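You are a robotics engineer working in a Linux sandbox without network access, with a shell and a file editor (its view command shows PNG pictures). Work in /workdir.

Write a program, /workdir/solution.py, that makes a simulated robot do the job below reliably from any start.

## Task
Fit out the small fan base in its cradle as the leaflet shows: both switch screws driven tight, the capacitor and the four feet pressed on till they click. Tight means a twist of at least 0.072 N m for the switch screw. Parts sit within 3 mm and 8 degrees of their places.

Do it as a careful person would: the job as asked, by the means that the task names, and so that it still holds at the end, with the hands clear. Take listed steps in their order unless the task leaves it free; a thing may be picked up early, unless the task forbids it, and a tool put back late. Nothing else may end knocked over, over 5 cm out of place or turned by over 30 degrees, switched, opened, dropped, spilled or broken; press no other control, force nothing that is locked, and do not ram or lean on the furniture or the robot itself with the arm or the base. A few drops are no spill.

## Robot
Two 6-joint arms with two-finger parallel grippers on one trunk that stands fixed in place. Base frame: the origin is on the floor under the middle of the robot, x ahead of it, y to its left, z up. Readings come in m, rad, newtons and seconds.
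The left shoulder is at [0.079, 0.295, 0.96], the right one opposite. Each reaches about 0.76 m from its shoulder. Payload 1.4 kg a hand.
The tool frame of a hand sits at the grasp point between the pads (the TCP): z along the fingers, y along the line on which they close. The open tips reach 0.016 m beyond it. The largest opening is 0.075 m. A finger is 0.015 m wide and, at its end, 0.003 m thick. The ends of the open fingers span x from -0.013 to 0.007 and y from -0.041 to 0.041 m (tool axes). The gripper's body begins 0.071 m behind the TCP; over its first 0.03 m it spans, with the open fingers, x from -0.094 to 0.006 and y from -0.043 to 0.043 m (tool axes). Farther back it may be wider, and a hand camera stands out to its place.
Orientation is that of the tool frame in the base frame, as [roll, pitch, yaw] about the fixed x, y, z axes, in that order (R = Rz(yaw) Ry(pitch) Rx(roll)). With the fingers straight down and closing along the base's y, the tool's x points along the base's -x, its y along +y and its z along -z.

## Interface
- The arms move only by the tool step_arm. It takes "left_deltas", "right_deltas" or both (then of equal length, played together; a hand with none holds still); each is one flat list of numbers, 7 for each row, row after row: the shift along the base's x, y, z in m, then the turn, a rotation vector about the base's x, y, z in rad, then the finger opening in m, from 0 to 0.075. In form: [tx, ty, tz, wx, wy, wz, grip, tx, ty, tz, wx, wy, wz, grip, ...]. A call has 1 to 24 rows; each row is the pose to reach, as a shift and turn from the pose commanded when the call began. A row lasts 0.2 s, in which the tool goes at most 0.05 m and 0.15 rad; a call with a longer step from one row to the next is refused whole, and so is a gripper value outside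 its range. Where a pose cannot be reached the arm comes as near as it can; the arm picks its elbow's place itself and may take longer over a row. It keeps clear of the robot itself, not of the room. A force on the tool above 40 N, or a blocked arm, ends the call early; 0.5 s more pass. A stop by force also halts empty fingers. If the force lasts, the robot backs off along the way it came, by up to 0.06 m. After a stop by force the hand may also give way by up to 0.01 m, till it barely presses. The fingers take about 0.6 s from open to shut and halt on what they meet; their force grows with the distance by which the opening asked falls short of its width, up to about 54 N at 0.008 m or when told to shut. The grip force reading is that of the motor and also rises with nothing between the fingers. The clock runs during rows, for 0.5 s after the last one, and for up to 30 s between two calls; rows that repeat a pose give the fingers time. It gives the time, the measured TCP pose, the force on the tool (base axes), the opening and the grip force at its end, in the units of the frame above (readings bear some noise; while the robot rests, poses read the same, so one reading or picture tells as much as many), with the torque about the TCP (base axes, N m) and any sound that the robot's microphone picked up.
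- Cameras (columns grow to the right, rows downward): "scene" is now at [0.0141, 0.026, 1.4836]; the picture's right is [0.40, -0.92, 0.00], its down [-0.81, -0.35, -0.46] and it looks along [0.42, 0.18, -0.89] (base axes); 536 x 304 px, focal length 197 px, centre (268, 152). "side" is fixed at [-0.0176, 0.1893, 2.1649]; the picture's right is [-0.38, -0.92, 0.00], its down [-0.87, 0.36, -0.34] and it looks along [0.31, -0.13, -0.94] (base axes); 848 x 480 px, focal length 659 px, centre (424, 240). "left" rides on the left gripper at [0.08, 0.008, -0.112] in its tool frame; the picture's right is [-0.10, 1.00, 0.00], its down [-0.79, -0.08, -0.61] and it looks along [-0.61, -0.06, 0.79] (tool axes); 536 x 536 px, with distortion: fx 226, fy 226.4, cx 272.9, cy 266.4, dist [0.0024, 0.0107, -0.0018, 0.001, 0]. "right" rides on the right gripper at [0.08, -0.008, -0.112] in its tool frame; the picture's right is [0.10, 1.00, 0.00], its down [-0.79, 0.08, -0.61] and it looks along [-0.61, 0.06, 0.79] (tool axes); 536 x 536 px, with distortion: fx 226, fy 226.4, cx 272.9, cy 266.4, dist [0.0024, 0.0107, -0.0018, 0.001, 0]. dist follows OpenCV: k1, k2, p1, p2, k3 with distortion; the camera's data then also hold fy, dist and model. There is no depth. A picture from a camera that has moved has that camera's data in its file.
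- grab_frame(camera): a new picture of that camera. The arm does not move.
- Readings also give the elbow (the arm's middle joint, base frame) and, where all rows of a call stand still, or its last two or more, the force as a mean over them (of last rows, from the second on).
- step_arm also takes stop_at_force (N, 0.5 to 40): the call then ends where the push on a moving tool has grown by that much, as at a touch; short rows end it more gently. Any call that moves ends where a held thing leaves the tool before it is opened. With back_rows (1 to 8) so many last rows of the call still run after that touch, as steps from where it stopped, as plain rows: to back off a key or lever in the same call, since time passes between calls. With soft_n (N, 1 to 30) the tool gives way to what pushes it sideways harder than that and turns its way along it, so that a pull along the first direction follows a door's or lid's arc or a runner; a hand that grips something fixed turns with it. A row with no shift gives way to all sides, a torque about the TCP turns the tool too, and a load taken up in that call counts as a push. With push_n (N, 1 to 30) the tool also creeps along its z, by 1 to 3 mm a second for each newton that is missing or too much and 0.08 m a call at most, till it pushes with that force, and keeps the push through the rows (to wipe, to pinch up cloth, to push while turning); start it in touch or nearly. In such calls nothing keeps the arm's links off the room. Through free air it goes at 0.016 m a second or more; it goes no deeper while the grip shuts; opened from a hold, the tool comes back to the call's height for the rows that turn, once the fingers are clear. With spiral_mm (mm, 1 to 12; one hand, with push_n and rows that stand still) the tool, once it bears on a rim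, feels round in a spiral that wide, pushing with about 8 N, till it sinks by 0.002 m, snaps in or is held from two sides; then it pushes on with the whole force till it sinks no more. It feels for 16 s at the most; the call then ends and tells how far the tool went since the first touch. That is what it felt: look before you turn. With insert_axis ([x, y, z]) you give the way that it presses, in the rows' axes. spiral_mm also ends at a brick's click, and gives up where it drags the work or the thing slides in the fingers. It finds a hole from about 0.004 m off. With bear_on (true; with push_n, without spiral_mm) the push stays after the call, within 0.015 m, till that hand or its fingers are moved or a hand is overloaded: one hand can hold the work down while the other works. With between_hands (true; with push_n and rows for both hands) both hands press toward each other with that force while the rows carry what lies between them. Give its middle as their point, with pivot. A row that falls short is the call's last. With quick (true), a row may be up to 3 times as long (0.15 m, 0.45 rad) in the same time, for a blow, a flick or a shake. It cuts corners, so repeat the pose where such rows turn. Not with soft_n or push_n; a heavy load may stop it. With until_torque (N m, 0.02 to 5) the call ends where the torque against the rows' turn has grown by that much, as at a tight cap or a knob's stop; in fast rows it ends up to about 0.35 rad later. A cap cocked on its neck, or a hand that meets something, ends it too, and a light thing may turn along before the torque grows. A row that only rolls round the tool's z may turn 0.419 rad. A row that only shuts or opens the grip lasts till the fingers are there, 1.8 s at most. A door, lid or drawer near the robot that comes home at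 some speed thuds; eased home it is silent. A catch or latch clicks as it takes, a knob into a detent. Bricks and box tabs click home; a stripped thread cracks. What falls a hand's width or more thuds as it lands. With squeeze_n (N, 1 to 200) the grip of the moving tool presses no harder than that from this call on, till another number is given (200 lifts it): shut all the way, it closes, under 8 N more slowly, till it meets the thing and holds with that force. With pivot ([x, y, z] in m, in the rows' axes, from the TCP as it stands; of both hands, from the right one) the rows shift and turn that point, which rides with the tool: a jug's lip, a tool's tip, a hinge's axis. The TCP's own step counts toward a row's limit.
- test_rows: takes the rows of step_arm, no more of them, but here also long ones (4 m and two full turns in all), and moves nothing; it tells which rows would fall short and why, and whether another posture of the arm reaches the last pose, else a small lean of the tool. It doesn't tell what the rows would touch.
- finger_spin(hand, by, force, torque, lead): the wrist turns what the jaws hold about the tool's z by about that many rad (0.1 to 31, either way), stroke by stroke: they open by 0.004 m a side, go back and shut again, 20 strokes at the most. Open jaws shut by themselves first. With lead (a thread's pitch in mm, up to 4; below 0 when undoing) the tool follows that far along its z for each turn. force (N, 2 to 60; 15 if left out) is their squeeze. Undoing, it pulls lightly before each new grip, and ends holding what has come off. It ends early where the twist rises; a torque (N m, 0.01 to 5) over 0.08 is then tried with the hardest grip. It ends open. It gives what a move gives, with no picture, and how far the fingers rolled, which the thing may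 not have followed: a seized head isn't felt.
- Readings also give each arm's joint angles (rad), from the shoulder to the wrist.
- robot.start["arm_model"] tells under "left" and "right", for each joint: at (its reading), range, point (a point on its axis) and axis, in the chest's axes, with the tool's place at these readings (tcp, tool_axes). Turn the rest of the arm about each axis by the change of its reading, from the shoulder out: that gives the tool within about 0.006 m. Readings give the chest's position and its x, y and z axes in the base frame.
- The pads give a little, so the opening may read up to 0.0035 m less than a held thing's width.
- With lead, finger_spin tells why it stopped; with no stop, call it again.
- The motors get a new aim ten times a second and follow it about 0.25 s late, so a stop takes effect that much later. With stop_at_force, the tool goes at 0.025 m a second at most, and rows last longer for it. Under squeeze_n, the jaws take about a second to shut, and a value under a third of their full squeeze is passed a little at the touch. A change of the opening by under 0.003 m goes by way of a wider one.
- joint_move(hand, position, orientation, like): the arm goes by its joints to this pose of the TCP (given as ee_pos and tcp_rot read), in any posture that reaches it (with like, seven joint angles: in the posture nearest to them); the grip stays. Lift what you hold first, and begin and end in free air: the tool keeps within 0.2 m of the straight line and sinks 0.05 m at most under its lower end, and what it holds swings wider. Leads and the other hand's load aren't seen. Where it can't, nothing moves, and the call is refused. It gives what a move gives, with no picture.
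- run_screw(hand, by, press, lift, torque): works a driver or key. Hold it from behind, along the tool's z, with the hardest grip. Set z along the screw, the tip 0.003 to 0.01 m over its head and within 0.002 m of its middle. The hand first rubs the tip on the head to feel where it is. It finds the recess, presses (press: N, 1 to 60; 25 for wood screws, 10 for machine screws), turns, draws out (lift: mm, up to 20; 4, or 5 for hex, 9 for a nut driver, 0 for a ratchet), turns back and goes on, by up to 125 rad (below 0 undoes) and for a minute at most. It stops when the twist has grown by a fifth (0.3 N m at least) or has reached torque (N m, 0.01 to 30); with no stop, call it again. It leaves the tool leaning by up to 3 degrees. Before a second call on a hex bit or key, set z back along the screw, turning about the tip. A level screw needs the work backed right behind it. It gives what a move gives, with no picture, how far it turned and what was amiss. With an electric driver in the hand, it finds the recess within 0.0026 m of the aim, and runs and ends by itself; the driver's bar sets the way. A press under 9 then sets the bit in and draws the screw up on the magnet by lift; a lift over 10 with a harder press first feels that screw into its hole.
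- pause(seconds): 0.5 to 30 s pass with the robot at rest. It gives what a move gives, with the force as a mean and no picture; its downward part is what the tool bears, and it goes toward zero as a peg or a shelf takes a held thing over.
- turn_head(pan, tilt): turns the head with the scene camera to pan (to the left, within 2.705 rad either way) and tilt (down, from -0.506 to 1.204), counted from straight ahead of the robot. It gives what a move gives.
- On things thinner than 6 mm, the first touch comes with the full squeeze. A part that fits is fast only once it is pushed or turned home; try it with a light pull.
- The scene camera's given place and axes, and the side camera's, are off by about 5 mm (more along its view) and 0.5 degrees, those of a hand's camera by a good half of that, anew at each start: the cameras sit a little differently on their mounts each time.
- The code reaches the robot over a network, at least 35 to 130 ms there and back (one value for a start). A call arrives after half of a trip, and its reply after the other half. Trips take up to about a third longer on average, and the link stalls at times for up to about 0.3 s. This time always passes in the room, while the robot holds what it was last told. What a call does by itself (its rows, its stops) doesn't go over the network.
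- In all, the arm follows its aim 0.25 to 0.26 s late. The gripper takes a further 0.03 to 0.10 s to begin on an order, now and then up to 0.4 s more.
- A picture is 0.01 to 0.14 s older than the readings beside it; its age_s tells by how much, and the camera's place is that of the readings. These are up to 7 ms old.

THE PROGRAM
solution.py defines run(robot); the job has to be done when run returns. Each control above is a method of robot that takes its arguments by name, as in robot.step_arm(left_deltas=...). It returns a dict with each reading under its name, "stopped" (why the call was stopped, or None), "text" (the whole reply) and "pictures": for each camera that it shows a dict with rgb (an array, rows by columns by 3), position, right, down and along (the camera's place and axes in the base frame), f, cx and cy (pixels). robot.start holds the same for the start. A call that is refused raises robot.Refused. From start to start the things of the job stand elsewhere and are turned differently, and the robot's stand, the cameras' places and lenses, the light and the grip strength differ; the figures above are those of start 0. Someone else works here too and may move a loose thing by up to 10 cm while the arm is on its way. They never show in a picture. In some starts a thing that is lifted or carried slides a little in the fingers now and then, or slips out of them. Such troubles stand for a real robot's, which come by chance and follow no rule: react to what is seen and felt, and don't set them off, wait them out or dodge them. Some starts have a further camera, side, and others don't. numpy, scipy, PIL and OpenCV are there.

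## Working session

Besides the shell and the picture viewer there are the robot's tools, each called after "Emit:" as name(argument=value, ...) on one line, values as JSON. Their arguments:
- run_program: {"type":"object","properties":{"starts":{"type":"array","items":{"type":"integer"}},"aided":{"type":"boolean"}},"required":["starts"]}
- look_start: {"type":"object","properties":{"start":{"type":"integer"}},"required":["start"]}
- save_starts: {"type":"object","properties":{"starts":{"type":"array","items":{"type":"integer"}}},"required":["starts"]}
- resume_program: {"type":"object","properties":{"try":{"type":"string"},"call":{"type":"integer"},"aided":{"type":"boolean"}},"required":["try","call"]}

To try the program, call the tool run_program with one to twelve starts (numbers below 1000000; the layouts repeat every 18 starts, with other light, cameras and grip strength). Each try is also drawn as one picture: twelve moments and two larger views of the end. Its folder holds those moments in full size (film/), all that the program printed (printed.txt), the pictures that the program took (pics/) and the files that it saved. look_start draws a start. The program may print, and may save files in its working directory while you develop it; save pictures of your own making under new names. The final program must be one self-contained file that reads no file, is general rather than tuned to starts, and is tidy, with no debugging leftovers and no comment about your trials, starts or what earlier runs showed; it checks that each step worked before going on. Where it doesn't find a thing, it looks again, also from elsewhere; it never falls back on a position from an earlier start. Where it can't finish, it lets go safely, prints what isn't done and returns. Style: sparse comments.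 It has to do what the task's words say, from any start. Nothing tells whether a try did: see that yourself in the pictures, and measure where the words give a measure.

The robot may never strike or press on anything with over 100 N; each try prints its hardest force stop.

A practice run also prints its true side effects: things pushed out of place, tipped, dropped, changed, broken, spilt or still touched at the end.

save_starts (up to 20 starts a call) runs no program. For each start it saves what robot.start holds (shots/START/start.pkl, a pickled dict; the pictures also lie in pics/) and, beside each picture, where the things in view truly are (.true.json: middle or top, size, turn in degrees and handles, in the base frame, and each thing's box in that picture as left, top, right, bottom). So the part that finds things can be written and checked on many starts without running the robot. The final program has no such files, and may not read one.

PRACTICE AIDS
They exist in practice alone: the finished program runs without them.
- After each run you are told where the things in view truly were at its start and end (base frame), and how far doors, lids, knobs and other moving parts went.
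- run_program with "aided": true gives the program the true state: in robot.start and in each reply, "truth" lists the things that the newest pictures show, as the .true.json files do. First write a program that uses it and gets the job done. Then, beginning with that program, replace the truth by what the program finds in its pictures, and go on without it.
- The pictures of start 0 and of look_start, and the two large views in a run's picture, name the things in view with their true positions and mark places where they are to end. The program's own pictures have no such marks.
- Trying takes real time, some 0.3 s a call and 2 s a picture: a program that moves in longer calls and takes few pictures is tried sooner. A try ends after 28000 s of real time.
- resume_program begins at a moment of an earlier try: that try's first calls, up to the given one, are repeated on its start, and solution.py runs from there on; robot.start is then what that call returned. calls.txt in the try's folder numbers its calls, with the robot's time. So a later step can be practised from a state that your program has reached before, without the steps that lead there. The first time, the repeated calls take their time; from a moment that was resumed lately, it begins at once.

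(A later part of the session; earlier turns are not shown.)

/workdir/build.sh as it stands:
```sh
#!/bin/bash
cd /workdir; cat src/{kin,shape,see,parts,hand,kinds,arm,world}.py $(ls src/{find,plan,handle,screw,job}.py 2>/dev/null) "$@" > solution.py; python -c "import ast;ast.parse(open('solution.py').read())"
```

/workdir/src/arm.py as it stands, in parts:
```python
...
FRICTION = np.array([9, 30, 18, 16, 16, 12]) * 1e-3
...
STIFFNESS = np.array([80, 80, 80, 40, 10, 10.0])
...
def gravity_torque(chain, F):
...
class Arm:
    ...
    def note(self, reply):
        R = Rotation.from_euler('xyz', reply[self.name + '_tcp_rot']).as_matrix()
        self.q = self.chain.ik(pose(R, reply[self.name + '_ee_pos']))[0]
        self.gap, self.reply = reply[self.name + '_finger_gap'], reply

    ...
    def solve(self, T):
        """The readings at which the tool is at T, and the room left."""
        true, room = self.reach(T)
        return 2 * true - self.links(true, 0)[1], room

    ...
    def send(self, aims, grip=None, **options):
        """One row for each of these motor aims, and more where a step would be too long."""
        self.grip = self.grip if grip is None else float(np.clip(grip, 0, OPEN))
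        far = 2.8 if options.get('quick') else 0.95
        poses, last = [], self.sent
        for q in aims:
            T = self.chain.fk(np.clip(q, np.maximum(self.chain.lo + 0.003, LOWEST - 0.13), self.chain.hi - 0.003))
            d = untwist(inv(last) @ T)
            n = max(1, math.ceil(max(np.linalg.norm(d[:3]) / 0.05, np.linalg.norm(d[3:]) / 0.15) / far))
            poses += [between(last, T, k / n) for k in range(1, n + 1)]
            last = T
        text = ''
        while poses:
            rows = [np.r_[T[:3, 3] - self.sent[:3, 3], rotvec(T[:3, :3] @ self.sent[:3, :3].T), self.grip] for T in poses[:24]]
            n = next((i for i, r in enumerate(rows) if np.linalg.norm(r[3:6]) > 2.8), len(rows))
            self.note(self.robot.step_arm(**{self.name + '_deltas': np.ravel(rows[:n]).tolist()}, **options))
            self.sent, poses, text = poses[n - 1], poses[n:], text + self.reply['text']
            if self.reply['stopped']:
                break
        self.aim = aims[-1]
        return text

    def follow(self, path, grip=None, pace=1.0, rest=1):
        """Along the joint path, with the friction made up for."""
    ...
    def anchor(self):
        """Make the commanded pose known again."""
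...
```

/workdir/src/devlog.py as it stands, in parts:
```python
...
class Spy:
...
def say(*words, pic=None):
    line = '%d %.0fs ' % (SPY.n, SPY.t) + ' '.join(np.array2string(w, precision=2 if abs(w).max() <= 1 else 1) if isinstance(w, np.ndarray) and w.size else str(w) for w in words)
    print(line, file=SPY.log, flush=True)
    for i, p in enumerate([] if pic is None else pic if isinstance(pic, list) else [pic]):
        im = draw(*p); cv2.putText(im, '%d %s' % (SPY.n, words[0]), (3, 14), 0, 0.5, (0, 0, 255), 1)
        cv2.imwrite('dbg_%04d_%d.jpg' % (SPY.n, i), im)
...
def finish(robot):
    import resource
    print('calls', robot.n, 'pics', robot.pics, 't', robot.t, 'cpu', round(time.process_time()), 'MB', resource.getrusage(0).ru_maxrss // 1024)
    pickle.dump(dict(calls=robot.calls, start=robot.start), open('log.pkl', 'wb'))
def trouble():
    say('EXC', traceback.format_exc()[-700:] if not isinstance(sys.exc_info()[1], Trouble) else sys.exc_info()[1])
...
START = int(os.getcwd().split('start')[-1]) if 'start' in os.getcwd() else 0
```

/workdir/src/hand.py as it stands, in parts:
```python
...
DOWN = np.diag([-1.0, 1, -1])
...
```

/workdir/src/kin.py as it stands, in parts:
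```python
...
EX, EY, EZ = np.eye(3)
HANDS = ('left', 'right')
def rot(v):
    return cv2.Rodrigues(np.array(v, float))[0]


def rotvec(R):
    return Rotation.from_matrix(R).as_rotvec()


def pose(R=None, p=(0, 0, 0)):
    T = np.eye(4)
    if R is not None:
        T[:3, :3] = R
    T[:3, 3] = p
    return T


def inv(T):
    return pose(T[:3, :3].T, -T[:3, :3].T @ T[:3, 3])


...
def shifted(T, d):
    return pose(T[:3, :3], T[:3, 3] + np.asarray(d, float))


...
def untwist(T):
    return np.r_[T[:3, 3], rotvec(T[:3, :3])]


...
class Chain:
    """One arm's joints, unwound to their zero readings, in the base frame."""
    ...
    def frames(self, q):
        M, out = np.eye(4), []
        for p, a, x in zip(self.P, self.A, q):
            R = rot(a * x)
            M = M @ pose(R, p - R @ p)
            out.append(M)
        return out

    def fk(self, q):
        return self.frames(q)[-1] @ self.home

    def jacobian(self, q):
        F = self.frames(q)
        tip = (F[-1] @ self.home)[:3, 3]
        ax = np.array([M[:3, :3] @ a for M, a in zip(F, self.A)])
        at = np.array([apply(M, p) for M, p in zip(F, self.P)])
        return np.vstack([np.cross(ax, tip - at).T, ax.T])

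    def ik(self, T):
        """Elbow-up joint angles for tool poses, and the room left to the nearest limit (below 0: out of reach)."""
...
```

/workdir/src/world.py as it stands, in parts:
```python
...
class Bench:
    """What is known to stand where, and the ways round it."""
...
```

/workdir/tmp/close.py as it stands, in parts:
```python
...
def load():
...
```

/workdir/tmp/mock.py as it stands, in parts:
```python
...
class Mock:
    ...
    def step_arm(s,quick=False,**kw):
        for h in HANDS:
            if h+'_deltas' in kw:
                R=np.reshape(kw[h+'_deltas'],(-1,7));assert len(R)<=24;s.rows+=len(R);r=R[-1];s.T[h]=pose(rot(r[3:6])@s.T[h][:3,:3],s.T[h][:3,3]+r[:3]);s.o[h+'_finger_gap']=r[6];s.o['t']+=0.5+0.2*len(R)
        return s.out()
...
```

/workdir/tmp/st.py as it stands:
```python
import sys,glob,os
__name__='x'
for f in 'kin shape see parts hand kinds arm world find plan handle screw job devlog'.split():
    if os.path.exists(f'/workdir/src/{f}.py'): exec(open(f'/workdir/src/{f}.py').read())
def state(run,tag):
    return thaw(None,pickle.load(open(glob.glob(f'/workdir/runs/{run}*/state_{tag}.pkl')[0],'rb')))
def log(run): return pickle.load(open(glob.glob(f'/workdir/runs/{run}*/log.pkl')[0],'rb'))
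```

```bash
cd /workdir; cat > tmp/a4.py <<'E'
exec(open('/workdir/tmp/st.py').read())
from scipy.optimize import least_squares
np.set_printoptions(precision=3)
k=[0,1,3,4,5,6];U=math.radians(0.1)
for h in HANDS:
  Qs=[];Ts=[]
  for f in sorted(glob.glob('runs/012_*/log.pkl'))[:8]:
    L=pickle.load(open(f,'rb'))
    C=[c for c in L['calls'] if h+'_joint angles' in c[2]]
    Q=np.array([c[2][h+'_joint angles'] for c in C])[:,k]
    Q,i=np.unique(Q,axis=0,return_index=True);C=[C[x] for x in i]
    Qs+=list(np.round(Q/U)*U);Ts+=[pose(Rotation.from_euler('xyz',c[2][h+'_tcp_rot']).as_matrix(),c[2][h+'_ee_pos']) for c in C]
  ch=Chain(L['start'],h)
  H=np.eye(21)*1e-1/1e-6;g=np.zeros(21);chi=[]
  for q,t in zip(Qs,Ts):
    F=ch.frames(q);f=ch.fk(q);J=ch.jacobian(q)
    r=np.r_[(t-f)[:3,3],rotvec(t[:3,:3]@f[:3,:3].T)]
    C=J@J.T*0.5e-3**2+np.diag([0.04e-3]*3+[0.3e-3]*3)**2
    W=np.linalg.inv(C);c=r@W@r;chi.append(c)
    if c>40: continue
    Rs=[np.eye(3)]+[M[:3,:3] for M in F]
    A=np.zeros((6,21))
    for i in range(6): A[:3,3*i:3*i+3]=Rs[i]-Rs[i+1]
    A[:3,18:]=Rs[6]
    H+=A.T@W@A;g+=A.T@W@r
  print(h,len(Qs),np.percentile(chi,[50,90,99]));print(np.linalg.solve(H,g).reshape(7,3)*1e3)
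E
python tmp/a4.py
```

```text
left 736 [10.334 20.474 35.202]
[[ 0.008 -0.025  0.   ]
 [ 0.032  0.    -0.002]
 [ 0.067 -0.    -0.044]
 [ 0.104 -0.    -0.04 ]
 [ 0.     0.043 -0.043]
 [ 0.089  0.    -0.07 ]
 [ 0.108  0.122 -0.077]]
right 649 [11.074 23.256 37.265]
[[-0.013  0.008 -0.   ]
 [-0.04   0.    -0.012]
 [-0.085 -0.    -0.032]
 [-0.121  0.     0.005]
 [-0.    -0.009  0.032]
 [-0.144 -0.     0.017]
 [-0.16  -0.013  0.028]]
```

```bash
cd /workdir; python - <<'E'
s=open('src/arm.py').read()
s=s.replace("""        R = Rotation.from_euler('xyz', reply[self.name + '_tcp_rot']).as_matrix()
        self.q = self.chain.ik(pose(R, reply[self.name + '_ee_pos']))[0]
        self.gap,""","""        \"\"\"The pose is read more finely than the joints, but says little about a nearly straight elbow: use both.\"\"\"
        q = np.array(reply[self.name + '_joint angles'])[[0, 1, 3, 4, 5, 6]]
        T, R = self.chain.fk(q), Rotation.from_euler('xyz', reply[self.name + '_tcp_rot']).as_matrix()
        weight = np.repeat([12, 2], 3)
        J = self.chain.jacobian(q) * weight[:, None]
        left = np.r_[reply[self.name + '_ee_pos'] - T[:3, 3], rotvec(R @ T[:3, :3].T)] * weight
        self.q = q + np.linalg.solve(J.T @ J + np.eye(6), J.T @ left)
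        self.gap,""")
s=s.replace("""            if self.reply['stopped']:
                break
        self.aim = aims[-1]
""","""            if self.reply['stopped']:
                self.sent, self.aim = self.chain.fk(self.q), self.q
                return text
        self.aim = aims[-1]
""")
open('src/arm.py','w').write(s)
E
cat > tmp/e4.py <<'E'
def run(robot):
    robot=Spy(robot);D=[]
    try:
        W=Bench(robot);A=W.arms;rng=np.random.default_rng(START);kind=START%4
        for a in A: a.anchor()
        def both(seqs,**kw):
            d={};last=[]
            for a,seq in zip(A,seqs):
                P=[a.chain.fk(q) for q in seq]
                d[a.name+'_deltas']=np.ravel([np.r_[T[:3,3]-a.sent[:3,3],rotvec(T[:3,:3]@a.sent[:3,:3].T),0.03] for T in P]).tolist();last.append(P[-1])
            o=robot.step_arm(**d,**kw)
            for a,T,seq in zip(A,last,seqs): a.note(o);a.sent=T;a.aim=seq[-1]
            return o
        P=[(0.33,0.2),(0.42,0.1),(0.5,0.35),(0.56,0.5),(0.6,0.65),(0.66,0.9)]
        for k in range(4):
            for i,a in enumerate(A):
                r,t=P[(k*2+i+START//4*3+k//3)%6]
                R=rot(EZ*-0.1*a.side)@rot(-EY*t)@DOWN
                T=pose(R,np.r_[a.root[:2]+r*np.array([math.cos(0.1),-a.side*math.sin(0.1)]),0.92])
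                a.follow([a.solve(shifted(T,EZ*0.04))[0],a.solve(T)[0]],0.03);say(a.name,r,t,a.q*1e3,a.solve(T)[1])
            q0=[a.q for a in A]
            both([[a.q]*2 for a in A])
            for it in range(75):
                old=[a.q for a in A];U=[]
                for a,q in zip(A,q0):
                    s=np.sign(rng.normal(0,0.015,6)-(a.q-q))
                    u=s*rng.uniform([14,40,25,22,20,18],[36,105,65,52,52,48])*1e-3*(rng.random(6)<[0.6,0.6,0.6,0.7,0.7,0.7])*(0.8 if kind==2 else 1)
                    if kind==0:
                        d=untwist(inv(a.chain.fk(a.q))@a.chain.fk(a.q+u));u=u/max(1,np.linalg.norm(d[:3])/0.04,np.linalg.norm(d[3:])/0.12)
                    U.append(u)
                try: o=both([[a.q+u]*(1+(kind==2))+[a.q-np.sign(u)*FRICTION*0.6]*(kind==3)+[a.q] for a,u in zip(A,U)],quick=kind>0)
                except robot.Refused: continue
                for a,u,q in zip(A,U,old): D.append((kind,a.side,k,q,u,a.q-q,gravity_torque(a.chain,a.chain.frames(q)),o['t']))
    except Exception: trouble()
    pickle.dump(D,open('data.pkl','wb'))
    finish(robot)
E
./build.sh src/devlog.py tmp/e4.py; grep -n "now the measured" -r runs/012_start*/log.txt | head -3 | cut -c1-400
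```

```text
runs/012_start26/log.txt:22:82 182s   !! step_arm stopped in row 3 (left hand): the arm was blocked; the commanded pose is now the measured one stops so far: 1 | stopped in row 3 (left hand): the arm was blocked; the commanded pose is now the measured one
runs/012_start35/log.txt:35:99 225s   !! step_arm stopped in row 3 (right hand): the arm was blocked; the commanded pose is now the measured one stops so far: 1 | stopped in row 3 (right hand): the arm was blocked; the commanded pose is now the measured one
runs/012_start50/log.txt:56:129 336s   !! step_arm stopped in row 3 (left hand): the arm was blocked; the commanded pose is now the measured one stops so far: 1 | stopped in row 3 (left hand): the arm was blocked; the commanded pose is now the measured one
```

Emit:
run_program(starts=[0,1,2,3,4,5,6,7], aided=true)

```text
start 0: the program ran to its end; ended at 330 s after 314 calls; force stops 0; side effects: none; picture: runs/014_start0/film.png
truly, at the start (base frame, m): red piano key middle [0.424, 0.286, 0.753], turned 80.0 degrees; white piano key middle [0.444, 0.33, 0.753], turned -173.0 degrees; yellow piano key middle [0.444, -0.005, 0.753], turned 131.0 degrees; blue piano key middle [0.397, 0.219, 0.753], turned 142.0 degrees; piano switch middle [0.426, 0.114, 0.751], turned -80.0 degrees; ballast weight middle [0.42, -0.194, 0.749], turned -70.0 degrees; terminal block middle [0.381, -0.06, 0.747], turned 44.0 degrees; cord grommet middle [0.408, 0.442, 0.748], turned 180.0 degrees; vented base plate middle [0.572, 0.422, 0.758], turned -69.0 degrees; switch screw middle [0.695, 0.029, 0.748], turned -19.0 degrees; switch screw middle [0.642, 0.002, 0.748], turned -19.0 degrees; run capacitor middle [0.36, 0.036, 0.753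], turned -83.0 degrees; push-in foot middle [0.652, -0.081, 0.752], turned 26.0 degrees; push-in foot middle [0.405, -0.139, 0.752], turned 92.0 degrees; push-in foot middle [0.445, -0.14, 0.752], turned 106.0 degrees; push-in foot middle [0.45, -0.088, 0.752], turned 71.0 degrees
truly, at the end (base frame, m): red piano key middle [0.424, 0.286, 0.753], turned 80.0 degrees; white piano key middle [0.444, 0.33, 0.753], turned -173.0 degrees; yellow piano key middle [0.444, -0.005, 0.753], turned 131.0 degrees; blue piano key middle [0.397, 0.219, 0.753], turned 142.0 degrees; piano switch middle [0.426, 0.114, 0.751], turned -80.0 degrees; ballast weight middle [0.42, -0.194, 0.749], turned -70.0 degrees; terminal block middle [0.381, -0.06, 0.747], turned 44.0 degrees; cord grommet middle [0.408, 0.442, 0.748], turned 180.0 degrees; vented base plate middle [0.572, 0.422, 0.758], turned -69.0 degrees; switch screw middle [0.695, 0.029, 0.748], turned -19.0 degrees; switch screw middle [0.642, 0.002, 0.748], turned -19.0 degrees; run capacitor middle [0.36, 0.036, 0.753], turned -83.0 degrees; push-in foot middle [0.652, -0.081, 0.752], turned 26.0 degrees; push-in foot middle [0.405, -0.139, 0.752], turned 92.0 degrees; push-in foot middle [0.445, -0.14, 0.752], turned 106.0 degrees; push-in foot middle [0.45, -0.088, 0.752], turned 71.0 degrees
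calls 314 pics 0 t 329.5 cpu 2 MB 101

start 1: the program ran to its end; ended at 324 s after 314 calls; force stops 0; side effects: none; picture: runs/014_start1/film.png
truly, at the start (base frame, m): red piano key middle [0.413, 0.35, 0.753], turned 64.0 degrees; white piano key middle [0.422, 0.197, 0.753], turned 118.0 degrees; yellow piano key middle [0.571, 0.272, 0.753], turned -116.0 degrees; blue piano key middle [0.363, 0.134, 0.753], turned -63.0 degrees; piano switch middle [0.394, 0.075, 0.751], turned -174.0 degrees; ballast weight middle [0.379, -0.046, 0.749], turned -136.0 degrees; terminal block middle [0.522, -0.189, 0.747], turned 178.0 degrees; cord grommet middle [0.661, 0.269, 0.748], turned 14.0 degrees; vented base plate middle [0.546, 0.43, 0.757], turned 102.0 degrees; switch screw middle [0.432, -0.037, 0.748], turned -21.0 degrees; switch screw middle [0.357, -0.161, 0.748], turned -177.0 degrees; run capacitor middle [0.651, -0.05, 0.753], turned -106.0 degrees; push-in foot middle [0.376, 0.289, 0.752], turned 122.0 degrees; push-in foot middle [0.425, -0.131, 0.752], turned 118.0 degrees; push-in foot middle [0.433, -0.201, 0.752], turned 71.0 degrees; push-in foot middle [0.453, 0.018, 0.752], turned -120.0 degrees
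truly, at the end (base frame, m): red piano key middle [0.413, 0.35, 0.753], turned 64.0 degrees; white piano key middle [0.422, 0.197, 0.753], turned 118.0 degrees; yellow piano key middle [0.571, 0.272, 0.753], turned -116.0 degrees; blue piano key middle [0.363, 0.134, 0.753], turned -63.0 degrees; piano switch middle [0.394, 0.075, 0.751], turned -174.0 degrees; ballast weight middle [0.379, -0.046, 0.749], turned -136.0 degrees; terminal block middle [0.522, -0.189, 0.747], turned 178.0 degrees; cord grommet middle [0.661, 0.269, 0.748], turned 14.0 degrees; vented base plate middle [0.546, 0.43, 0.757], turned 102.0 degrees; switch screw middle [0.432, -0.037, 0.748], turned -21.0 degrees; switch screw middle [0.357, -0.161, 0.748], turned -177.0 degrees; run capacitor middle [0.651, -0.05, 0.753], turned -106.0 degrees; push-in foot middle [0.376, 0.289, 0.752], turned 122.0 degrees; push-in foot middle [0.425, -0.131, 0.752], turned 118.0 degrees; push-in foot middle [0.433, -0.201, 0.752], turned 71.0 degrees; push-in foot middle [0.453, 0.018, 0.752], turned -120.0 degrees
calls 314 pics 0 t 323.9 cpu 2 MB 101

start 2: the program ran to its end; ended at 405 s after 314 calls; force stops 0; side effects: none; picture: runs/014_start2/film.png
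truly, at the start (base frame, m): red piano key middle [0.333, 0.214, 0.753], turned 179.0 degrees; white piano key middle [0.138, 0.537, 0.753], turned -44.0 degrees; yellow piano key middle [0.176, 0.432, 0.753], turned 179.0 degrees; blue piano key middle [0.303, 0.35, 0.753], turned 175.0 degrees; piano switch middle [0.402, 0.262, 0.751], turned -45.0 degrees; ballast weight middle [0.609, 0.367, 0.749], turned -165.0 degrees; terminal block middle [0.559, 0.103, 0.747], turned 112.0 degrees; cord grommet middle [0.309, 0.486, 0.748], turned 149.0 degrees; vented base plate middle [0.248, 0.639, 0.757], turned 67.0 degrees; switch screw middle [0.421, 0.134, 0.748], turned 177.0 degrees; run capacitor middle [0.506, 0.179, 0.753], turned -127.0 degrees; push-in foot middle [0.534, 0.509, 0.752], turned -157.0 degrees; push-in foot middle [0.481, 0.568, 0.752], turned -120.0 degrees; push-in foot middle [0.655, 0.331, 0.752], turned -86.0 degrees; push-in foot middle [0.488, 0.098, 0.752], turned 150.0 degrees; small fan base middle [0.442, 0.428, 0.787], turned -45.0 degrees
truly, at the end (base frame, m): red piano key middle [0.333, 0.214, 0.753], turned 179.0 degrees; white piano key middle [0.138, 0.537, 0.753], turned -44.0 degrees; yellow piano key middle [0.176, 0.432, 0.753], turned 179.0 degrees; blue piano key middle [0.303, 0.35, 0.753], turned 175.0 degrees; piano switch middle [0.402, 0.262, 0.751], turned -45.0 degrees; ballast weight middle [0.609, 0.367, 0.749], turned -165.0 degrees; terminal block middle [0.559, 0.103, 0.747], turned 112.0 degrees; cord grommet middle [0.309, 0.486, 0.748], turned 149.0 degrees; vented base plate middle [0.248, 0.639, 0.757], turned 67.0 degrees; switch screw middle [0.421, 0.134, 0.748], turned 177.0 degrees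; run capacitor middle [0.506, 0.179, 0.753], turned -127.0 degrees; push-in foot middle [0.534, 0.509, 0.752], turned -157.0 degrees; push-in foot middle [0.481, 0.568, 0.752], turned -120.0 degrees; push-in foot middle [0.655, 0.331, 0.752], turned -86.0 degrees; push-in foot middle [0.488, 0.098, 0.752], turned 150.0 degrees; parts block middle [0.576, 0.244, 0.75], turned -45.0 degrees
calls 314 pics 0 t 404.9 cpu 2 MB 101

start 3: the program ran to its end; ended at 394 s after 314 calls; force stops 0; side effects: none; picture: runs/014_start3/film.png
truly, at the start (base frame, m): red piano key middle [0.298, 0.251, 0.753], turned 95.0 degrees; white piano key middle [0.307, 0.197, 0.753], turned -82.0 degrees; yellow piano key middle [0.325, -0.027, 0.753], turned -177.0 degrees; blue piano key middle [0.32, 0.146, 0.753], turned 89.0 degrees; piano switch middle [0.392, 0.007, 0.751], turned -81.0 degrees; ballast weight middle [0.599, -0.039, 0.749], turned -23.0 degrees; terminal block middle [0.38, -0.174, 0.747], turned 23.0 degrees; cord grommet middle [0.317, 0.407, 0.748], turned -38.0 degrees; vented base plate middle [0.493, 0.448, 0.755], turned 123.0 degrees; switch screw middle [0.324, -0.189, 0.748], turned 158.0 degrees; switch screw middle [0.542, -0.041, 0.748], turned -126.0 degrees; run capacitor middle [0.333, -0.114, 0.753], turned -46.0 degrees; push-in foot middle [0.618, 0.076, 0.752], turned 57.0 degrees; push-in foot middle [0.607, -0.105, 0.752], turned -174.0 degrees; push-in foot middle [0.318, 0.039, 0.752], turned -156.0 degrees; push-in foot middle [0.468, -0.194, 0.752], turned 149.0 degrees
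truly, at the end (base frame, m): red piano key middle [0.298, 0.251, 0.753], turned 95.0 degrees; white piano key middle [0.307, 0.197, 0.753], turned -82.0 degrees; yellow piano key middle [0.325, -0.027, 0.753], turned -177.0 degrees; blue piano key middle [0.32, 0.146, 0.753], turned 89.0 degrees; piano switch middle [0.392, 0.007, 0.751], turned -81.0 degrees; ballast weight middle [0.599, -0.039, 0.749], turned -23.0 degrees; terminal block middle [0.38, -0.174, 0.747], turned 23.0 degrees; cord grommet middle [0.317, 0.407, 0.748], turned -38.0 degrees; vented base plate middle [0.493, 0.448, 0.755], turned 123.0 degrees; switch screw middle [0.324, -0.189, 0.748], turned 158.0 degrees; switch screw middle [0.542, -0.041, 0.748], turned -126.0 degrees; run capacitor middle [0.333, -0.114, 0.753], turned -46.0 degrees; push-in foot middle [0.618, 0.076, 0.752], turned 57.0 degrees; push-in foot middle [0.607, -0.105, 0.752], turned -174.0 degrees; push-in foot middle [0.318, 0.039, 0.752], turned -156.0 degrees; push-in foot middle [0.468, -0.194, 0.752], turned 149.0 degrees
calls 314 pics 0 t 393.5 cpu 2 MB 101

start 4: the program ran to its end; ended at 324 s after 314 calls; force stops 0; side effects: none; picture: runs/014_start4/film.png
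truly, at the start (base frame, m): red piano key middle [0.646, 0.252, 0.753], turned 4.0 degrees; white piano key middle [0.42, 0.396, 0.753], turned -124.0 degrees; yellow piano key middle [0.631, 0.076, 0.753], turned 22.0 degrees; blue piano key middle [0.296, 0.191, 0.753], turned -41.0 degrees; piano switch middle [0.392, 0.127, 0.751], turned 84.0 degrees; ballast weight middle [0.561, -0.06, 0.749], turned -170.0 degrees; terminal block middle [0.361, -0.157, 0.747], turned -112.0 degrees; cord grommet middle [0.315, 0.372, 0.748], turned -44.0 degrees; vented base plate middle [0.553, 0.364, 0.758], turned 1.0 degrees; switch screw middle [0.388, -0.224, 0.748], turned -117.0 degrees; switch screw middle [0.313, -0.138, 0.748], turned 140.0 degrees; run capacitor middle [0.389, -0.071, 0.753], turned -11.0 degrees; push-in foot middle [0.385, -0.016, 0.752], turned -21.0 degrees; push-in foot middle [0.305, 0.071, 0.752], turned 106.0 degrees; push-in foot middle [0.595, 0.007, 0.752], turned -16.0 degrees; push-in foot middle [0.635, 0.016, 0.752], turned 102.0 degrees
truly, at the end (base frame, m): red piano key middle [0.646, 0.252, 0.753], turned 4.0 degrees; white piano key middle [0.42, 0.396, 0.753], turned -124.0 degrees; yellow piano key middle [0.631, 0.076, 0.753], turned 22.0 degrees; blue piano key middle [0.296, 0.191, 0.753], turned -41.0 degrees; piano switch middle [0.392, 0.127, 0.751], turned 84.0 degrees; ballast weight middle [0.561, -0.06, 0.749], turned -170.0 degrees; terminal block middle [0.361, -0.157, 0.747], turned -112.0 degrees; cord grommet middle [0.315, 0.372, 0.748], turned -44.0 degrees; vented base plate middle [0.553, 0.364, 0.758], turned 1.0 degrees; switch screw middle [0.388, -0.224, 0.748], turned -117.0 degrees;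 switch screw middle [0.313, -0.138, 0.748], turned 140.0 degrees; run capacitor middle [0.389, -0.071, 0.753], turned -11.0 degrees; push-in foot middle [0.385, -0.016, 0.752], turned -21.0 degrees; push-in foot middle [0.305, 0.071, 0.752], turned 106.0 degrees; push-in foot middle [0.595, 0.007, 0.752], turned -16.0 degrees; push-in foot middle [0.635, 0.016, 0.752], turned 102.0 degrees
calls 314 pics 0 t 323.7 cpu 2 MB 102

start 5: the program ran to its end; ended at 335 s after 314 calls; force stops 0; side effects: none; picture: runs/014_start5/film.png
truly, at the start (base frame, m): red piano key middle [0.506, 0.254, 0.753], turned 124.0 degrees; white piano key middle [0.49, 0.091, 0.753], turned 10.0 degrees; yellow piano key middle [0.49, 0.342, 0.753], turned 132.0 degrees; blue piano key middle [0.413, 0.096, 0.753], turned 68.0 degrees; piano switch middle [0.456, -0.043, 0.751], turned -93.0 degrees; ballast weight middle [0.672, -0.138, 0.749], turned 15.0 degrees; terminal block middle [0.739, -0.114, 0.747], turned 70.0 degrees; cord grommet middle [0.575, 0.178, 0.748], turned -82.0 degrees; vented base plate middle [0.631, 0.324, 0.757], turned -104.0 degrees; switch screw middle [0.503, -0.053, 0.748], turned -37.0 degrees; switch screw middle [0.409, -0.004, 0.748], turned 78.0 degrees; run capacitor middle [0.469, -0.198, 0.753], turned -96.0 degrees; push-in foot middle [0.423, -0.166, 0.752], turned 76.0 degrees; push-in foot middle [0.489, -0.317, 0.752], turned 5.0 degrees; push-in foot middle [0.434, -0.296, 0.752], turned -3.0 degrees; push-in foot middle [0.525, -0.264, 0.752], turned -104.0 degrees
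truly, at the end (base frame, m): red piano key middle [0.506, 0.254, 0.753], turned 124.0 degrees; white piano key middle [0.49, 0.091, 0.753], turned 10.0 degrees; yellow piano key middle [0.49, 0.342, 0.753], turned 132.0 degrees; blue piano key middle [0.413, 0.096, 0.753], turned 68.0 degrees; piano switch middle [0.456, -0.043, 0.751], turned -93.0 degrees; ballast weight middle [0.672, -0.138, 0.749], turned 15.0 degrees; terminal block middle [0.739, -0.114, 0.747], turned 70.0 degrees; cord grommet middle [0.575, 0.178, 0.748], turned -82.0 degrees; vented base plate middle [0.631, 0.324, 0.757], turned -104.0 degrees; switch screw middle [0.503, -0.053, 0.748], turned -37.0 degrees; switch screw middle [0.409, -0.004, 0.748], turned 78.0 degrees; run capacitor middle [0.469, -0.198, 0.753], turned -96.0 degrees; push-in foot middle [0.423, -0.166, 0.752], turned 76.0 degrees; push-in foot middle [0.489, -0.317, 0.752], turned 5.0 degrees; push-in foot middle [0.434, -0.296, 0.752], turned -3.0 degrees; push-in foot middle [0.525, -0.264, 0.752], turned -104.0 degrees
calls 314 pics 0 t 334.9 cpu 2 MB 101

start 6: the program ran to its end; ended at 416 s after 314 calls; force stops 0; side effects: none; picture: runs/014_start6/film.png
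truly, at the start (base frame, m): red piano key middle [0.33, 0.33, 0.753], turned 94.0 degrees; white piano key middle [0.387, 0.284, 0.753], turned 12.0 degrees; yellow piano key middle [0.395, -0.018, 0.753], turned -93.0 degrees; blue piano key middle [0.621, 0.332, 0.753], turned 20.0 degrees; piano switch middle [0.368, 0.44, 0.751], turned 83.0 degrees; ballast weight middle [0.402, -0.11, 0.749], turned -96.0 degrees; terminal block middle [0.482, -0.132, 0.747], turned -21.0 degrees; cord grommet middle [0.392, 0.214, 0.748], turned 76.0 degrees; vented base plate middle [0.554, 0.496, 0.755], turned 95.0 degrees; switch screw middle [0.542, -0.064, 0.748], turned 177.0 degrees; run capacitor middle [0.331, -0.047, 0.753], turned 36.0 degrees; push-in foot middle [0.296, 0.275, 0.752], turned -99.0 degrees; push-in foot middle [0.329, -0.196, 0.752], turned -99.0 degrees; push-in foot middle [0.367, 0.142, 0.752], turned 111.0 degrees; push-in foot middle [0.556, 0.029, 0.752], turned -19.0 degrees; small fan base middle [0.515, 0.19, 0.787], turned -90.0 degrees
truly, at the end (base frame, m): red piano key middle [0.33, 0.33, 0.753], turned 94.0 degrees; white piano key middle [0.387, 0.284, 0.753], turned 12.0 degrees; yellow piano key middle [0.395, -0.018, 0.753], turned -93.0 degrees; blue piano key middle [0.621, 0.332, 0.753], turned 20.0 degrees; piano switch middle [0.368, 0.44, 0.751], turned 83.0 degrees; ballast weight middle [0.402, -0.11, 0.749], turned -96.0 degrees; terminal block middle [0.482, -0.132, 0.747], turned -21.0 degrees; cord grommet middle [0.392, 0.214, 0.748], turned 76.0 degrees; vented base plate middle [0.554, 0.496, 0.755], turned 95.0 degrees; switch screw middle [0.542, -0.064, 0.748], turned 177.0 degrees; run capacitor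 middle [0.331, -0.047, 0.753], turned 36.0 degrees; push-in foot middle [0.296, 0.275, 0.752], turned -99.0 degrees; push-in foot middle [0.329, -0.196, 0.752], turned -99.0 degrees; push-in foot middle [0.367, 0.142, 0.752], turned 111.0 degrees; push-in foot middle [0.556, 0.029, 0.752], turned -19.0 degrees; leaflet middle [0.762, 0.199, 0.873], turned -88.0 degrees
calls 314 pics 0 t 416.1 cpu 2 MB 102

start 7: the program ran to its end; ended at 394 s after 314 calls; force stops 0; side effects: none; picture: runs/014_start7/film.png
truly, at the start (base frame, m): red piano key middle [0.48, 0.19, 0.753], turned 59.0 degrees; white piano key middle [0.496, 0.32, 0.753], turned 17.0 degrees; yellow piano key middle [0.405, 0.005, 0.753], turned -47.0 degrees; blue piano key middle [0.406, 0.376, 0.753], turned -66.0 degrees; piano switch middle [0.457, 0.027, 0.751], turned -84.0 degrees; ballast weight middle [0.692, -0.055, 0.749], turned -2.0 degrees; terminal block middle [0.511, -0.066, 0.747], turned 55.0 degrees; cord grommet middle [0.433, 0.175, 0.748], turned -18.0 degrees; vented base plate middle [0.633, 0.397, 0.758], turned -104.0 degrees; switch screw middle [0.38, 0.117, 0.748], turned -125.0 degrees; switch screw middle [0.397, -0.04, 0.748], turned -150.0 degrees; run capacitor middle [0.472, -0.219, 0.753], turned 81.0 degrees; push-in foot middle [0.456, -0.082, 0.752], turned -31.0 degrees; push-in foot middle [0.739, -0.009, 0.752], turned 105.0 degrees; push-in foot middle [0.684, -0.014, 0.748], turned 56.0 degrees; push-in foot middle [0.683, -0.176, 0.75], turned 119.0 degrees
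truly, at the end (base frame, m): red piano key middle [0.48, 0.19, 0.753], turned 59.0 degrees; white piano key middle [0.496, 0.32, 0.753], turned 17.0 degrees; yellow piano key middle [0.405, 0.005, 0.753], turned -47.0 degrees; blue piano key middle [0.406, 0.376, 0.753], turned -66.0 degrees; piano switch middle [0.457, 0.027, 0.751], turned -84.0 degrees; ballast weight middle [0.692, -0.055, 0.749], turned -2.0 degrees; terminal block middle [0.511, -0.066, 0.747], turned 55.0 degrees; cord grommet middle [0.433, 0.175, 0.748], turned -18.0 degrees; vented base plate middle [0.633, 0.397, 0.758], turned -104.0 degrees; switch screw middle [0.38, 0.117, 0.748], turned -125.0 degrees; switch screw middle [0.397, -0.04, 0.748], turned -150.0 degrees; run capacitor middle [0.472, -0.219, 0.753], turned 81.0 degrees; push-in foot middle [0.456, -0.082, 0.752], turned -31.0 degrees; push-in foot middle [0.739, -0.009, 0.752], turned 105.0 degrees; push-in foot middle [0.684, -0.014, 0.748], turned 56.0 degrees; push-in foot middle [0.683, -0.176, 0.75], turned 119.0 degrees
calls 314 pics 0 t 394.2 cpu 2 MB 101
```

```bash
cd /workdir; cat > tmp/a5.py <<'E'
import pickle,glob,numpy as np
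import matplotlib;matplotlib.use('Agg');import matplotlib.pyplot as plt
D=[d for f in sorted(glob.glob('runs/014_*/data.pkl')) for d in pickle.load(open(f,'rb'))]
K=np.array([d[0] for d in D]);U=np.array([d[4] for d in D])*1e3;X=np.array([d[5] for d in D])*1e3;T=np.array([d[6] for d in D])
fig,ax=plt.subplots(4,5,figsize=(20,13))
for k in range(4):
    for j in range(5):
        m=K==k;ax[k,j].scatter(U[m,j],X[m,j],c=abs(T[m,1]),s=7,cmap='jet');ax[k,j].set_ylim(-30,30);ax[k,j].grid();ax[k,j].set_title('kind %d j%d'%(k,j))
plt.tight_layout();plt.savefig('tmp/p.png',dpi=80);print(len(D),np.percentile(abs(T),[0,50,100],axis=0))
E
python tmp/a5.py
```

```text
Traceback (most recent call last):
  File "/workdir/tmp/a5.py", line 2, in <module>
    import matplotlib;matplotlib.use('Agg');import matplotlib.pyplot as plt
    ^^^^^^^^^^^^^^^^^
ModuleNotFoundError: No module named 'matplotlib'
```

```bash
cd /workdir; cat > tmp/plt.py <<'E'
import numpy as np,cv2
def scatter(x,y,c=None,xl=None,yl=None,title='',size=(300,240),grid=10):
    x=np.asarray(x);y=np.asarray(y);w,h=size;im=np.full((h,w,3),255,np.uint8)
    xl=xl or (x.min()-1e-9,x.max()+1e-9);yl=yl or (y.min()-1e-9,y.max()+1e-9)
    X=lambda v:((v-xl[0])/(xl[1]-xl[0])*(w-1));Y=lambda v:((yl[1]-v)/(yl[1]-yl[0])*(h-1))
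    g=grid if isinstance(grid,tuple) else (grid,grid)
    for v in np.arange(np.ceil(xl[0]/g[0])*g[0],xl[1],g[0]): cv2.line(im,(int(X(v)),0),(int(X(v)),h),(120,)*3 if abs(v)<1e-9 else (225,)*3)
    for v in np.arange(np.ceil(yl[0]/g[1])*g[1],yl[1],g[1]): cv2.line(im,(0,int(Y(v))),(w,int(Y(v))),(120,)*3 if abs(v)<1e-9 else (225,)*3)
    col=np.zeros((len(x),3)) if c is None else cv2.applyColorMap(((c-c.min())/(np.ptp(c)+1e-9)*255).astype(np.uint8),cv2.COLORMAP_JET)[:,0]*0.85
    for a,b,k in zip(X(x),Y(y),col): cv2.circle(im,(int(a),int(b)),2,tuple(map(float,k)),-1)
    cv2.putText(im,title,(4,14),0,0.45,(0,0,0));cv2.rectangle(im,(0,0),(w-1,h-1),(0,0,0));return im
def save(rows,f='/workdir/tmp/p.png'): cv2.imwrite(f,np.vstack([np.hstack(r) for r in rows]))
E
cat > tmp/a5.py <<'E'
import pickle,glob,numpy as np
from plt import *
D=[d for f in sorted(glob.glob('runs/014_*/data.pkl')) for d in pickle.load(open(f,'rb'))]
K=np.array([d[0] for d in D]);U=np.array([d[4] for d in D])*1e3;X=np.array([d[5] for d in D])*1e3;T=np.array([d[6] for d in D])
if __name__=='__main__':
  save([[scatter(U[K==k,j],X[K==k,j],abs(T[K==k,1]),yl=(-30,30),title='kind %d j%d'%(k,j)) for j in range(5)] for k in range(4)])
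  print(len(D),np.percentile(abs(T),[0,50,100],axis=0).round(2))
E
python tmp/a5.py
```

```text
4798 [[ 0.    6.63  4.83  0.    0.    0.  ]
 [ 0.   11.71  5.3   0.47  0.    0.  ]
 [ 0.   13.31  5.95  1.24  0.02  0.  ]]
```

View /workdir/tmp/p.png

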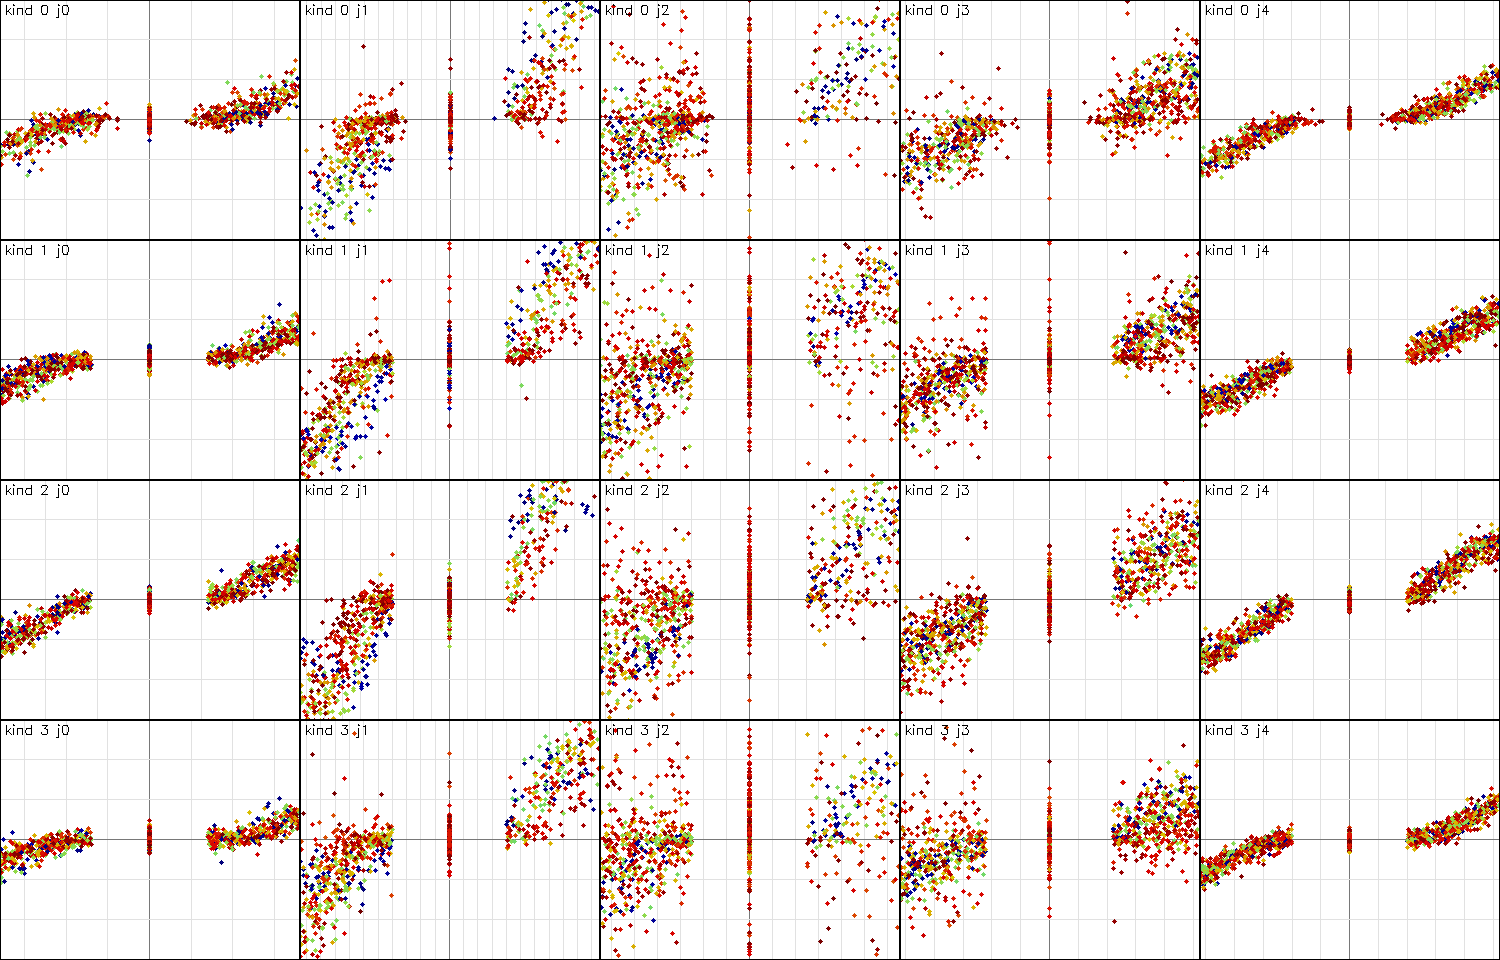

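```bash
cd /workdir; cat > tmp/a6.py <<'E'
from a5 import *
Q=np.array([d[3] for d in D]);np.set_printoptions(precision=1,suppress=True,linewidth=200)
print(np.percentile(Q[:,2],[0,5,25,50,75,100])*1e3)
for lo,hi in ((0,0.4),(0.4,0.55),(0.55,0.7),(0.7,1),(1,2)):
  for k in (0,1,2):
    m=(Q[:,2]>lo)&(Q[:,2]<hi)&(K==k)
    s='q2 %.2f k%d n%4d '%(lo,k,m.sum())
    for name,mm in (('none',(U[:,1:4]==0).all(1)),('j3',(U[:,1:3]==0).all(1)&(U[:,3]!=0)),('j1',(U[:,2:4]==0).all(1)&(U[:,1]!=0)),('j2',(U[:,1]==0)&(U[:,3]==0)&(U[:,2]!=0))):
        x=X[m&mm][:,1:4]
        s+=' |%s %d %s %s'%(name,len(x),x.mean(0),x.std(0)) if len(x) else ''
    print(s)
E
python tmp/a6.py
```

```text
[ 256.5  667.5  743.7  938.4 1125.8 1843.1]
q2 0.00 k0 n   0 
q2 0.00 k1 n  21  |none 2 [ 29.8 -13.3  29.4] [0.6 0.7 0.2] |j3 2 [18.6 15.1  5.7] [13.1  3.9  4.8] |j1 1 [-56.9  33.9 -24.6] [0. 0. 0.]
q2 0.00 k2 n   0 
q2 0.40 k0 n   0 
q2 0.40 k1 n  36  |j3 2 [16.   5.1  2.3] [16.6 26.  10.5] |j2 2 [ 18.1 -12.9  27.6] [24.2 25.6 27.2]
q2 0.40 k2 n   0 
q2 0.55 k0 n  29  |none 1 [ 0.1  0.4 -0. ] [0. 0. 0.] |j3 2 [-3.1  9.2 -3.8] [3.9 5.9 4.1] |j1 2 [ 0.5 -1.1  0.6] [1.2 1.4 0. ] |j2 3 [-0.3  6.3  0.6] [0.5 4.7 0.3]
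q2 0.55 k1 n 140  |none 6 [  0.3 -12.7   4.4] [ 0.5 14.2  5.3] |j3 12 [ 0.9 -3.6  3.4] [ 2.4 13.  11.6] |j1 15 [ -0.9 -13.7   3. ] [13.7 35.8  9. ] |j2 15 [-0.6  6.8  0.3] [ 1.7 10.3  3.8]
q2 0.55 k2 n  45  |none 2 [-0.7  0.8 -0. ] [0.8 0.8 1. ] |j3 4 [-0.2  2.3  7.1] [1.3 7.2 5.1] |j1 5 [-1.3  8.7 -0.7] [19.8 11.6  7.1] |j2 5 [1.3 6.2 4.4] [ 1.1 13.9  3.6]
q2 0.70 k0 n 723  |none 30 [-0.1  2.1 -0.5] [1.8 5.  2.5] |j3 100 [-0.2  2.1  1.7] [2.1 6.5 7.9] |j1 45 [-3.   3.5 -0.7] [6.4 8.8 2.9] |j2 52 [ 0.  -0.8 -0.1] [0.9 9.  1.9]
q2 0.70 k1 n 611  |none 34 [-0.   2.3 -0.3] [0.7 5.5 2.8] |j3 64 [-0.   2.5 -0.8] [0.6 6.1 7.2] |j1 45 [-1.6  3.4 -0.1] [14.3  5.8  1.8] |j2 57 [ 0.1 -2.  -0.1] [ 0.7 11.5  1.7]
q2 0.70 k2 n 779  |none 32 [-0.4  0.2  0.2] [2.2 4.5 2.7] |j3 92 [0.1 0.4 0.2] [ 2.   3.9 11.1] |j1 63 [2.5 0.7 0.3] [24.2  6.   2.9] |j2 49 [0.2 1.  0.3] [ 2.3 16.6  3.6]
q2 1.00 k0 n 446  |none 23 [0.1 0.4 0.2] [1.  2.2 1.9] |j3 39 [-0.   0.7  2.6] [1.4 2.  7.7] |j1 36 [3.9 1.3 0.1] [20.7  4.3  1.8] |j2 38 [-0.1 -2.2 -0.2] [ 1.7 11.5  0.7]
q2 1.00 k1 n 392  |none 19 [ 0.7  0.6 -0.2] [2.1 1.7 0.7] |j3 37 [-0.1  1.2  0.1] [2.7 2.6 8.5] |j1 29 [-0.6  0.3 -0.1] [19.7  1.9  1.1] |j2 32 [-0.7 -1.2  0. ] [ 2.2 11.5  1.2]
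q2 1.00 k2 n 376  |none 15 [-0.6  0.5 -0.2] [3.8 0.9 1. ] |j3 47 [-0.5  0.3 -0.1] [ 2.3  2.1 11.8] |j1 32 [ 0.2  0.3 -0.2] [22.5  1.4  1.4] |j2 31 [ 0.3 -2.6 -0.2] [ 1.3 12.5  2.2]
```

```bash
cd /workdir; cat > tmp/a7.py <<'E'
exec(open('/workdir/tmp/st.py').read())
from plt import *
L=log('014_start1');D=pickle.load(open('runs/014_start1/data.pkl','rb'))
R={c[2]['t']:c[2] for c in L['calls']}
rows=[]
for h,side in (('left',1),('right',-1)):
  ch=Chain(L['start'],h)
  for k in range(4):
    S=[d for d in D if d[1]==side and d[2]==k];tau=[];e=[]
    for d in S:
        o=R[d[7]];q=d[3]+d[5]
        tau.append(-ch.jacobian(q).T@np.r_[o[h+'_wrist_force'],o[h+'_ft_torque']]);e.append(-d[5])
    tau=np.array(tau);e=np.array(e)*1e3
    print(h,k,S[0][3]*1e3,'mean',(tau/STIFFNESS*1e3-e).mean(0),'sd',(tau/STIFFNESS*1e3-e).std(0))
    if h=='right': rows.append([scatter(e[:,j],tau[:,j]/STIFFNESS[j]*1e3,np.arange(len(e))*1.0,xl=(-40,40),yl=(-40,40),title='q2 %.2f j%d'%(S[0][3][2],j),size=(220,200)) for j in range(5)])
save(rows)
E
python tmp/a7.py
```

```text
left 0 [  97.6  229.5 1800.6  914.  1569.9    2. ] mean [ 0.1  0.4  1.9  3.  -0.9  0.1] sd [ 3.4 16.2  8.3 17.9 11.9  4.7]
left 1 [ 103.5  793.9  959.5 1036.9 1572.6    0.3] mean [-0.1  4.7  7.9 11.9 -0.2  0.4] sd [ 4.2 14.3 16.4 23.9  9.   4.6]
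left 2 [  99.3  997.7  678.5  819.1 1570.2   -1.9] mean [ 1.   2.4  7.1  6.5 -2.5  0.3] sd [ 4.7 16.5 24.8 32.1 10.3  4.9]
left 3 [ 102.8  679.7 1122.6 1229.5 1570.2   -1.8] mean [ 0.3  5.  10.3 14.6 -0.7 -0.1] sd [ 3.9 18.8 12.3 22.8 11.2  5. ]
right 0 [  86.7  687.2 1136.2 1220.4 1581.5    1.3] mean [ 0.2 -0.7 -1.2 -0.6 -0.4  0.3] sd [ 3.6 18.2 16.5 24.9  8.5  3.9]
right 1 [ 100.8  941.5  712.7  991.8 1569.5    4.3] mean [ -0.1  -9.3 -19.4 -26.6   0.5   0.3] sd [ 4.2 23.9 38.5 43.9 10.7  4.6]
right 2 [ 100.5 1030.4  703.   471.2 1564.    -2.3] mean [-0.4 -3.6 -5.6 -9.6  0.4  0.8] sd [ 4.6 22.  34.6 42.  10.6  4.1]
right 3 [ 101.5  799.2  947.7 1050.6 1576.2    5.5] mean [ 0.3 -2.2 -3.5 -5.1 -0.6  0.3] sd [ 4.  20.8 16.3 32.3 10.   4.1]
```

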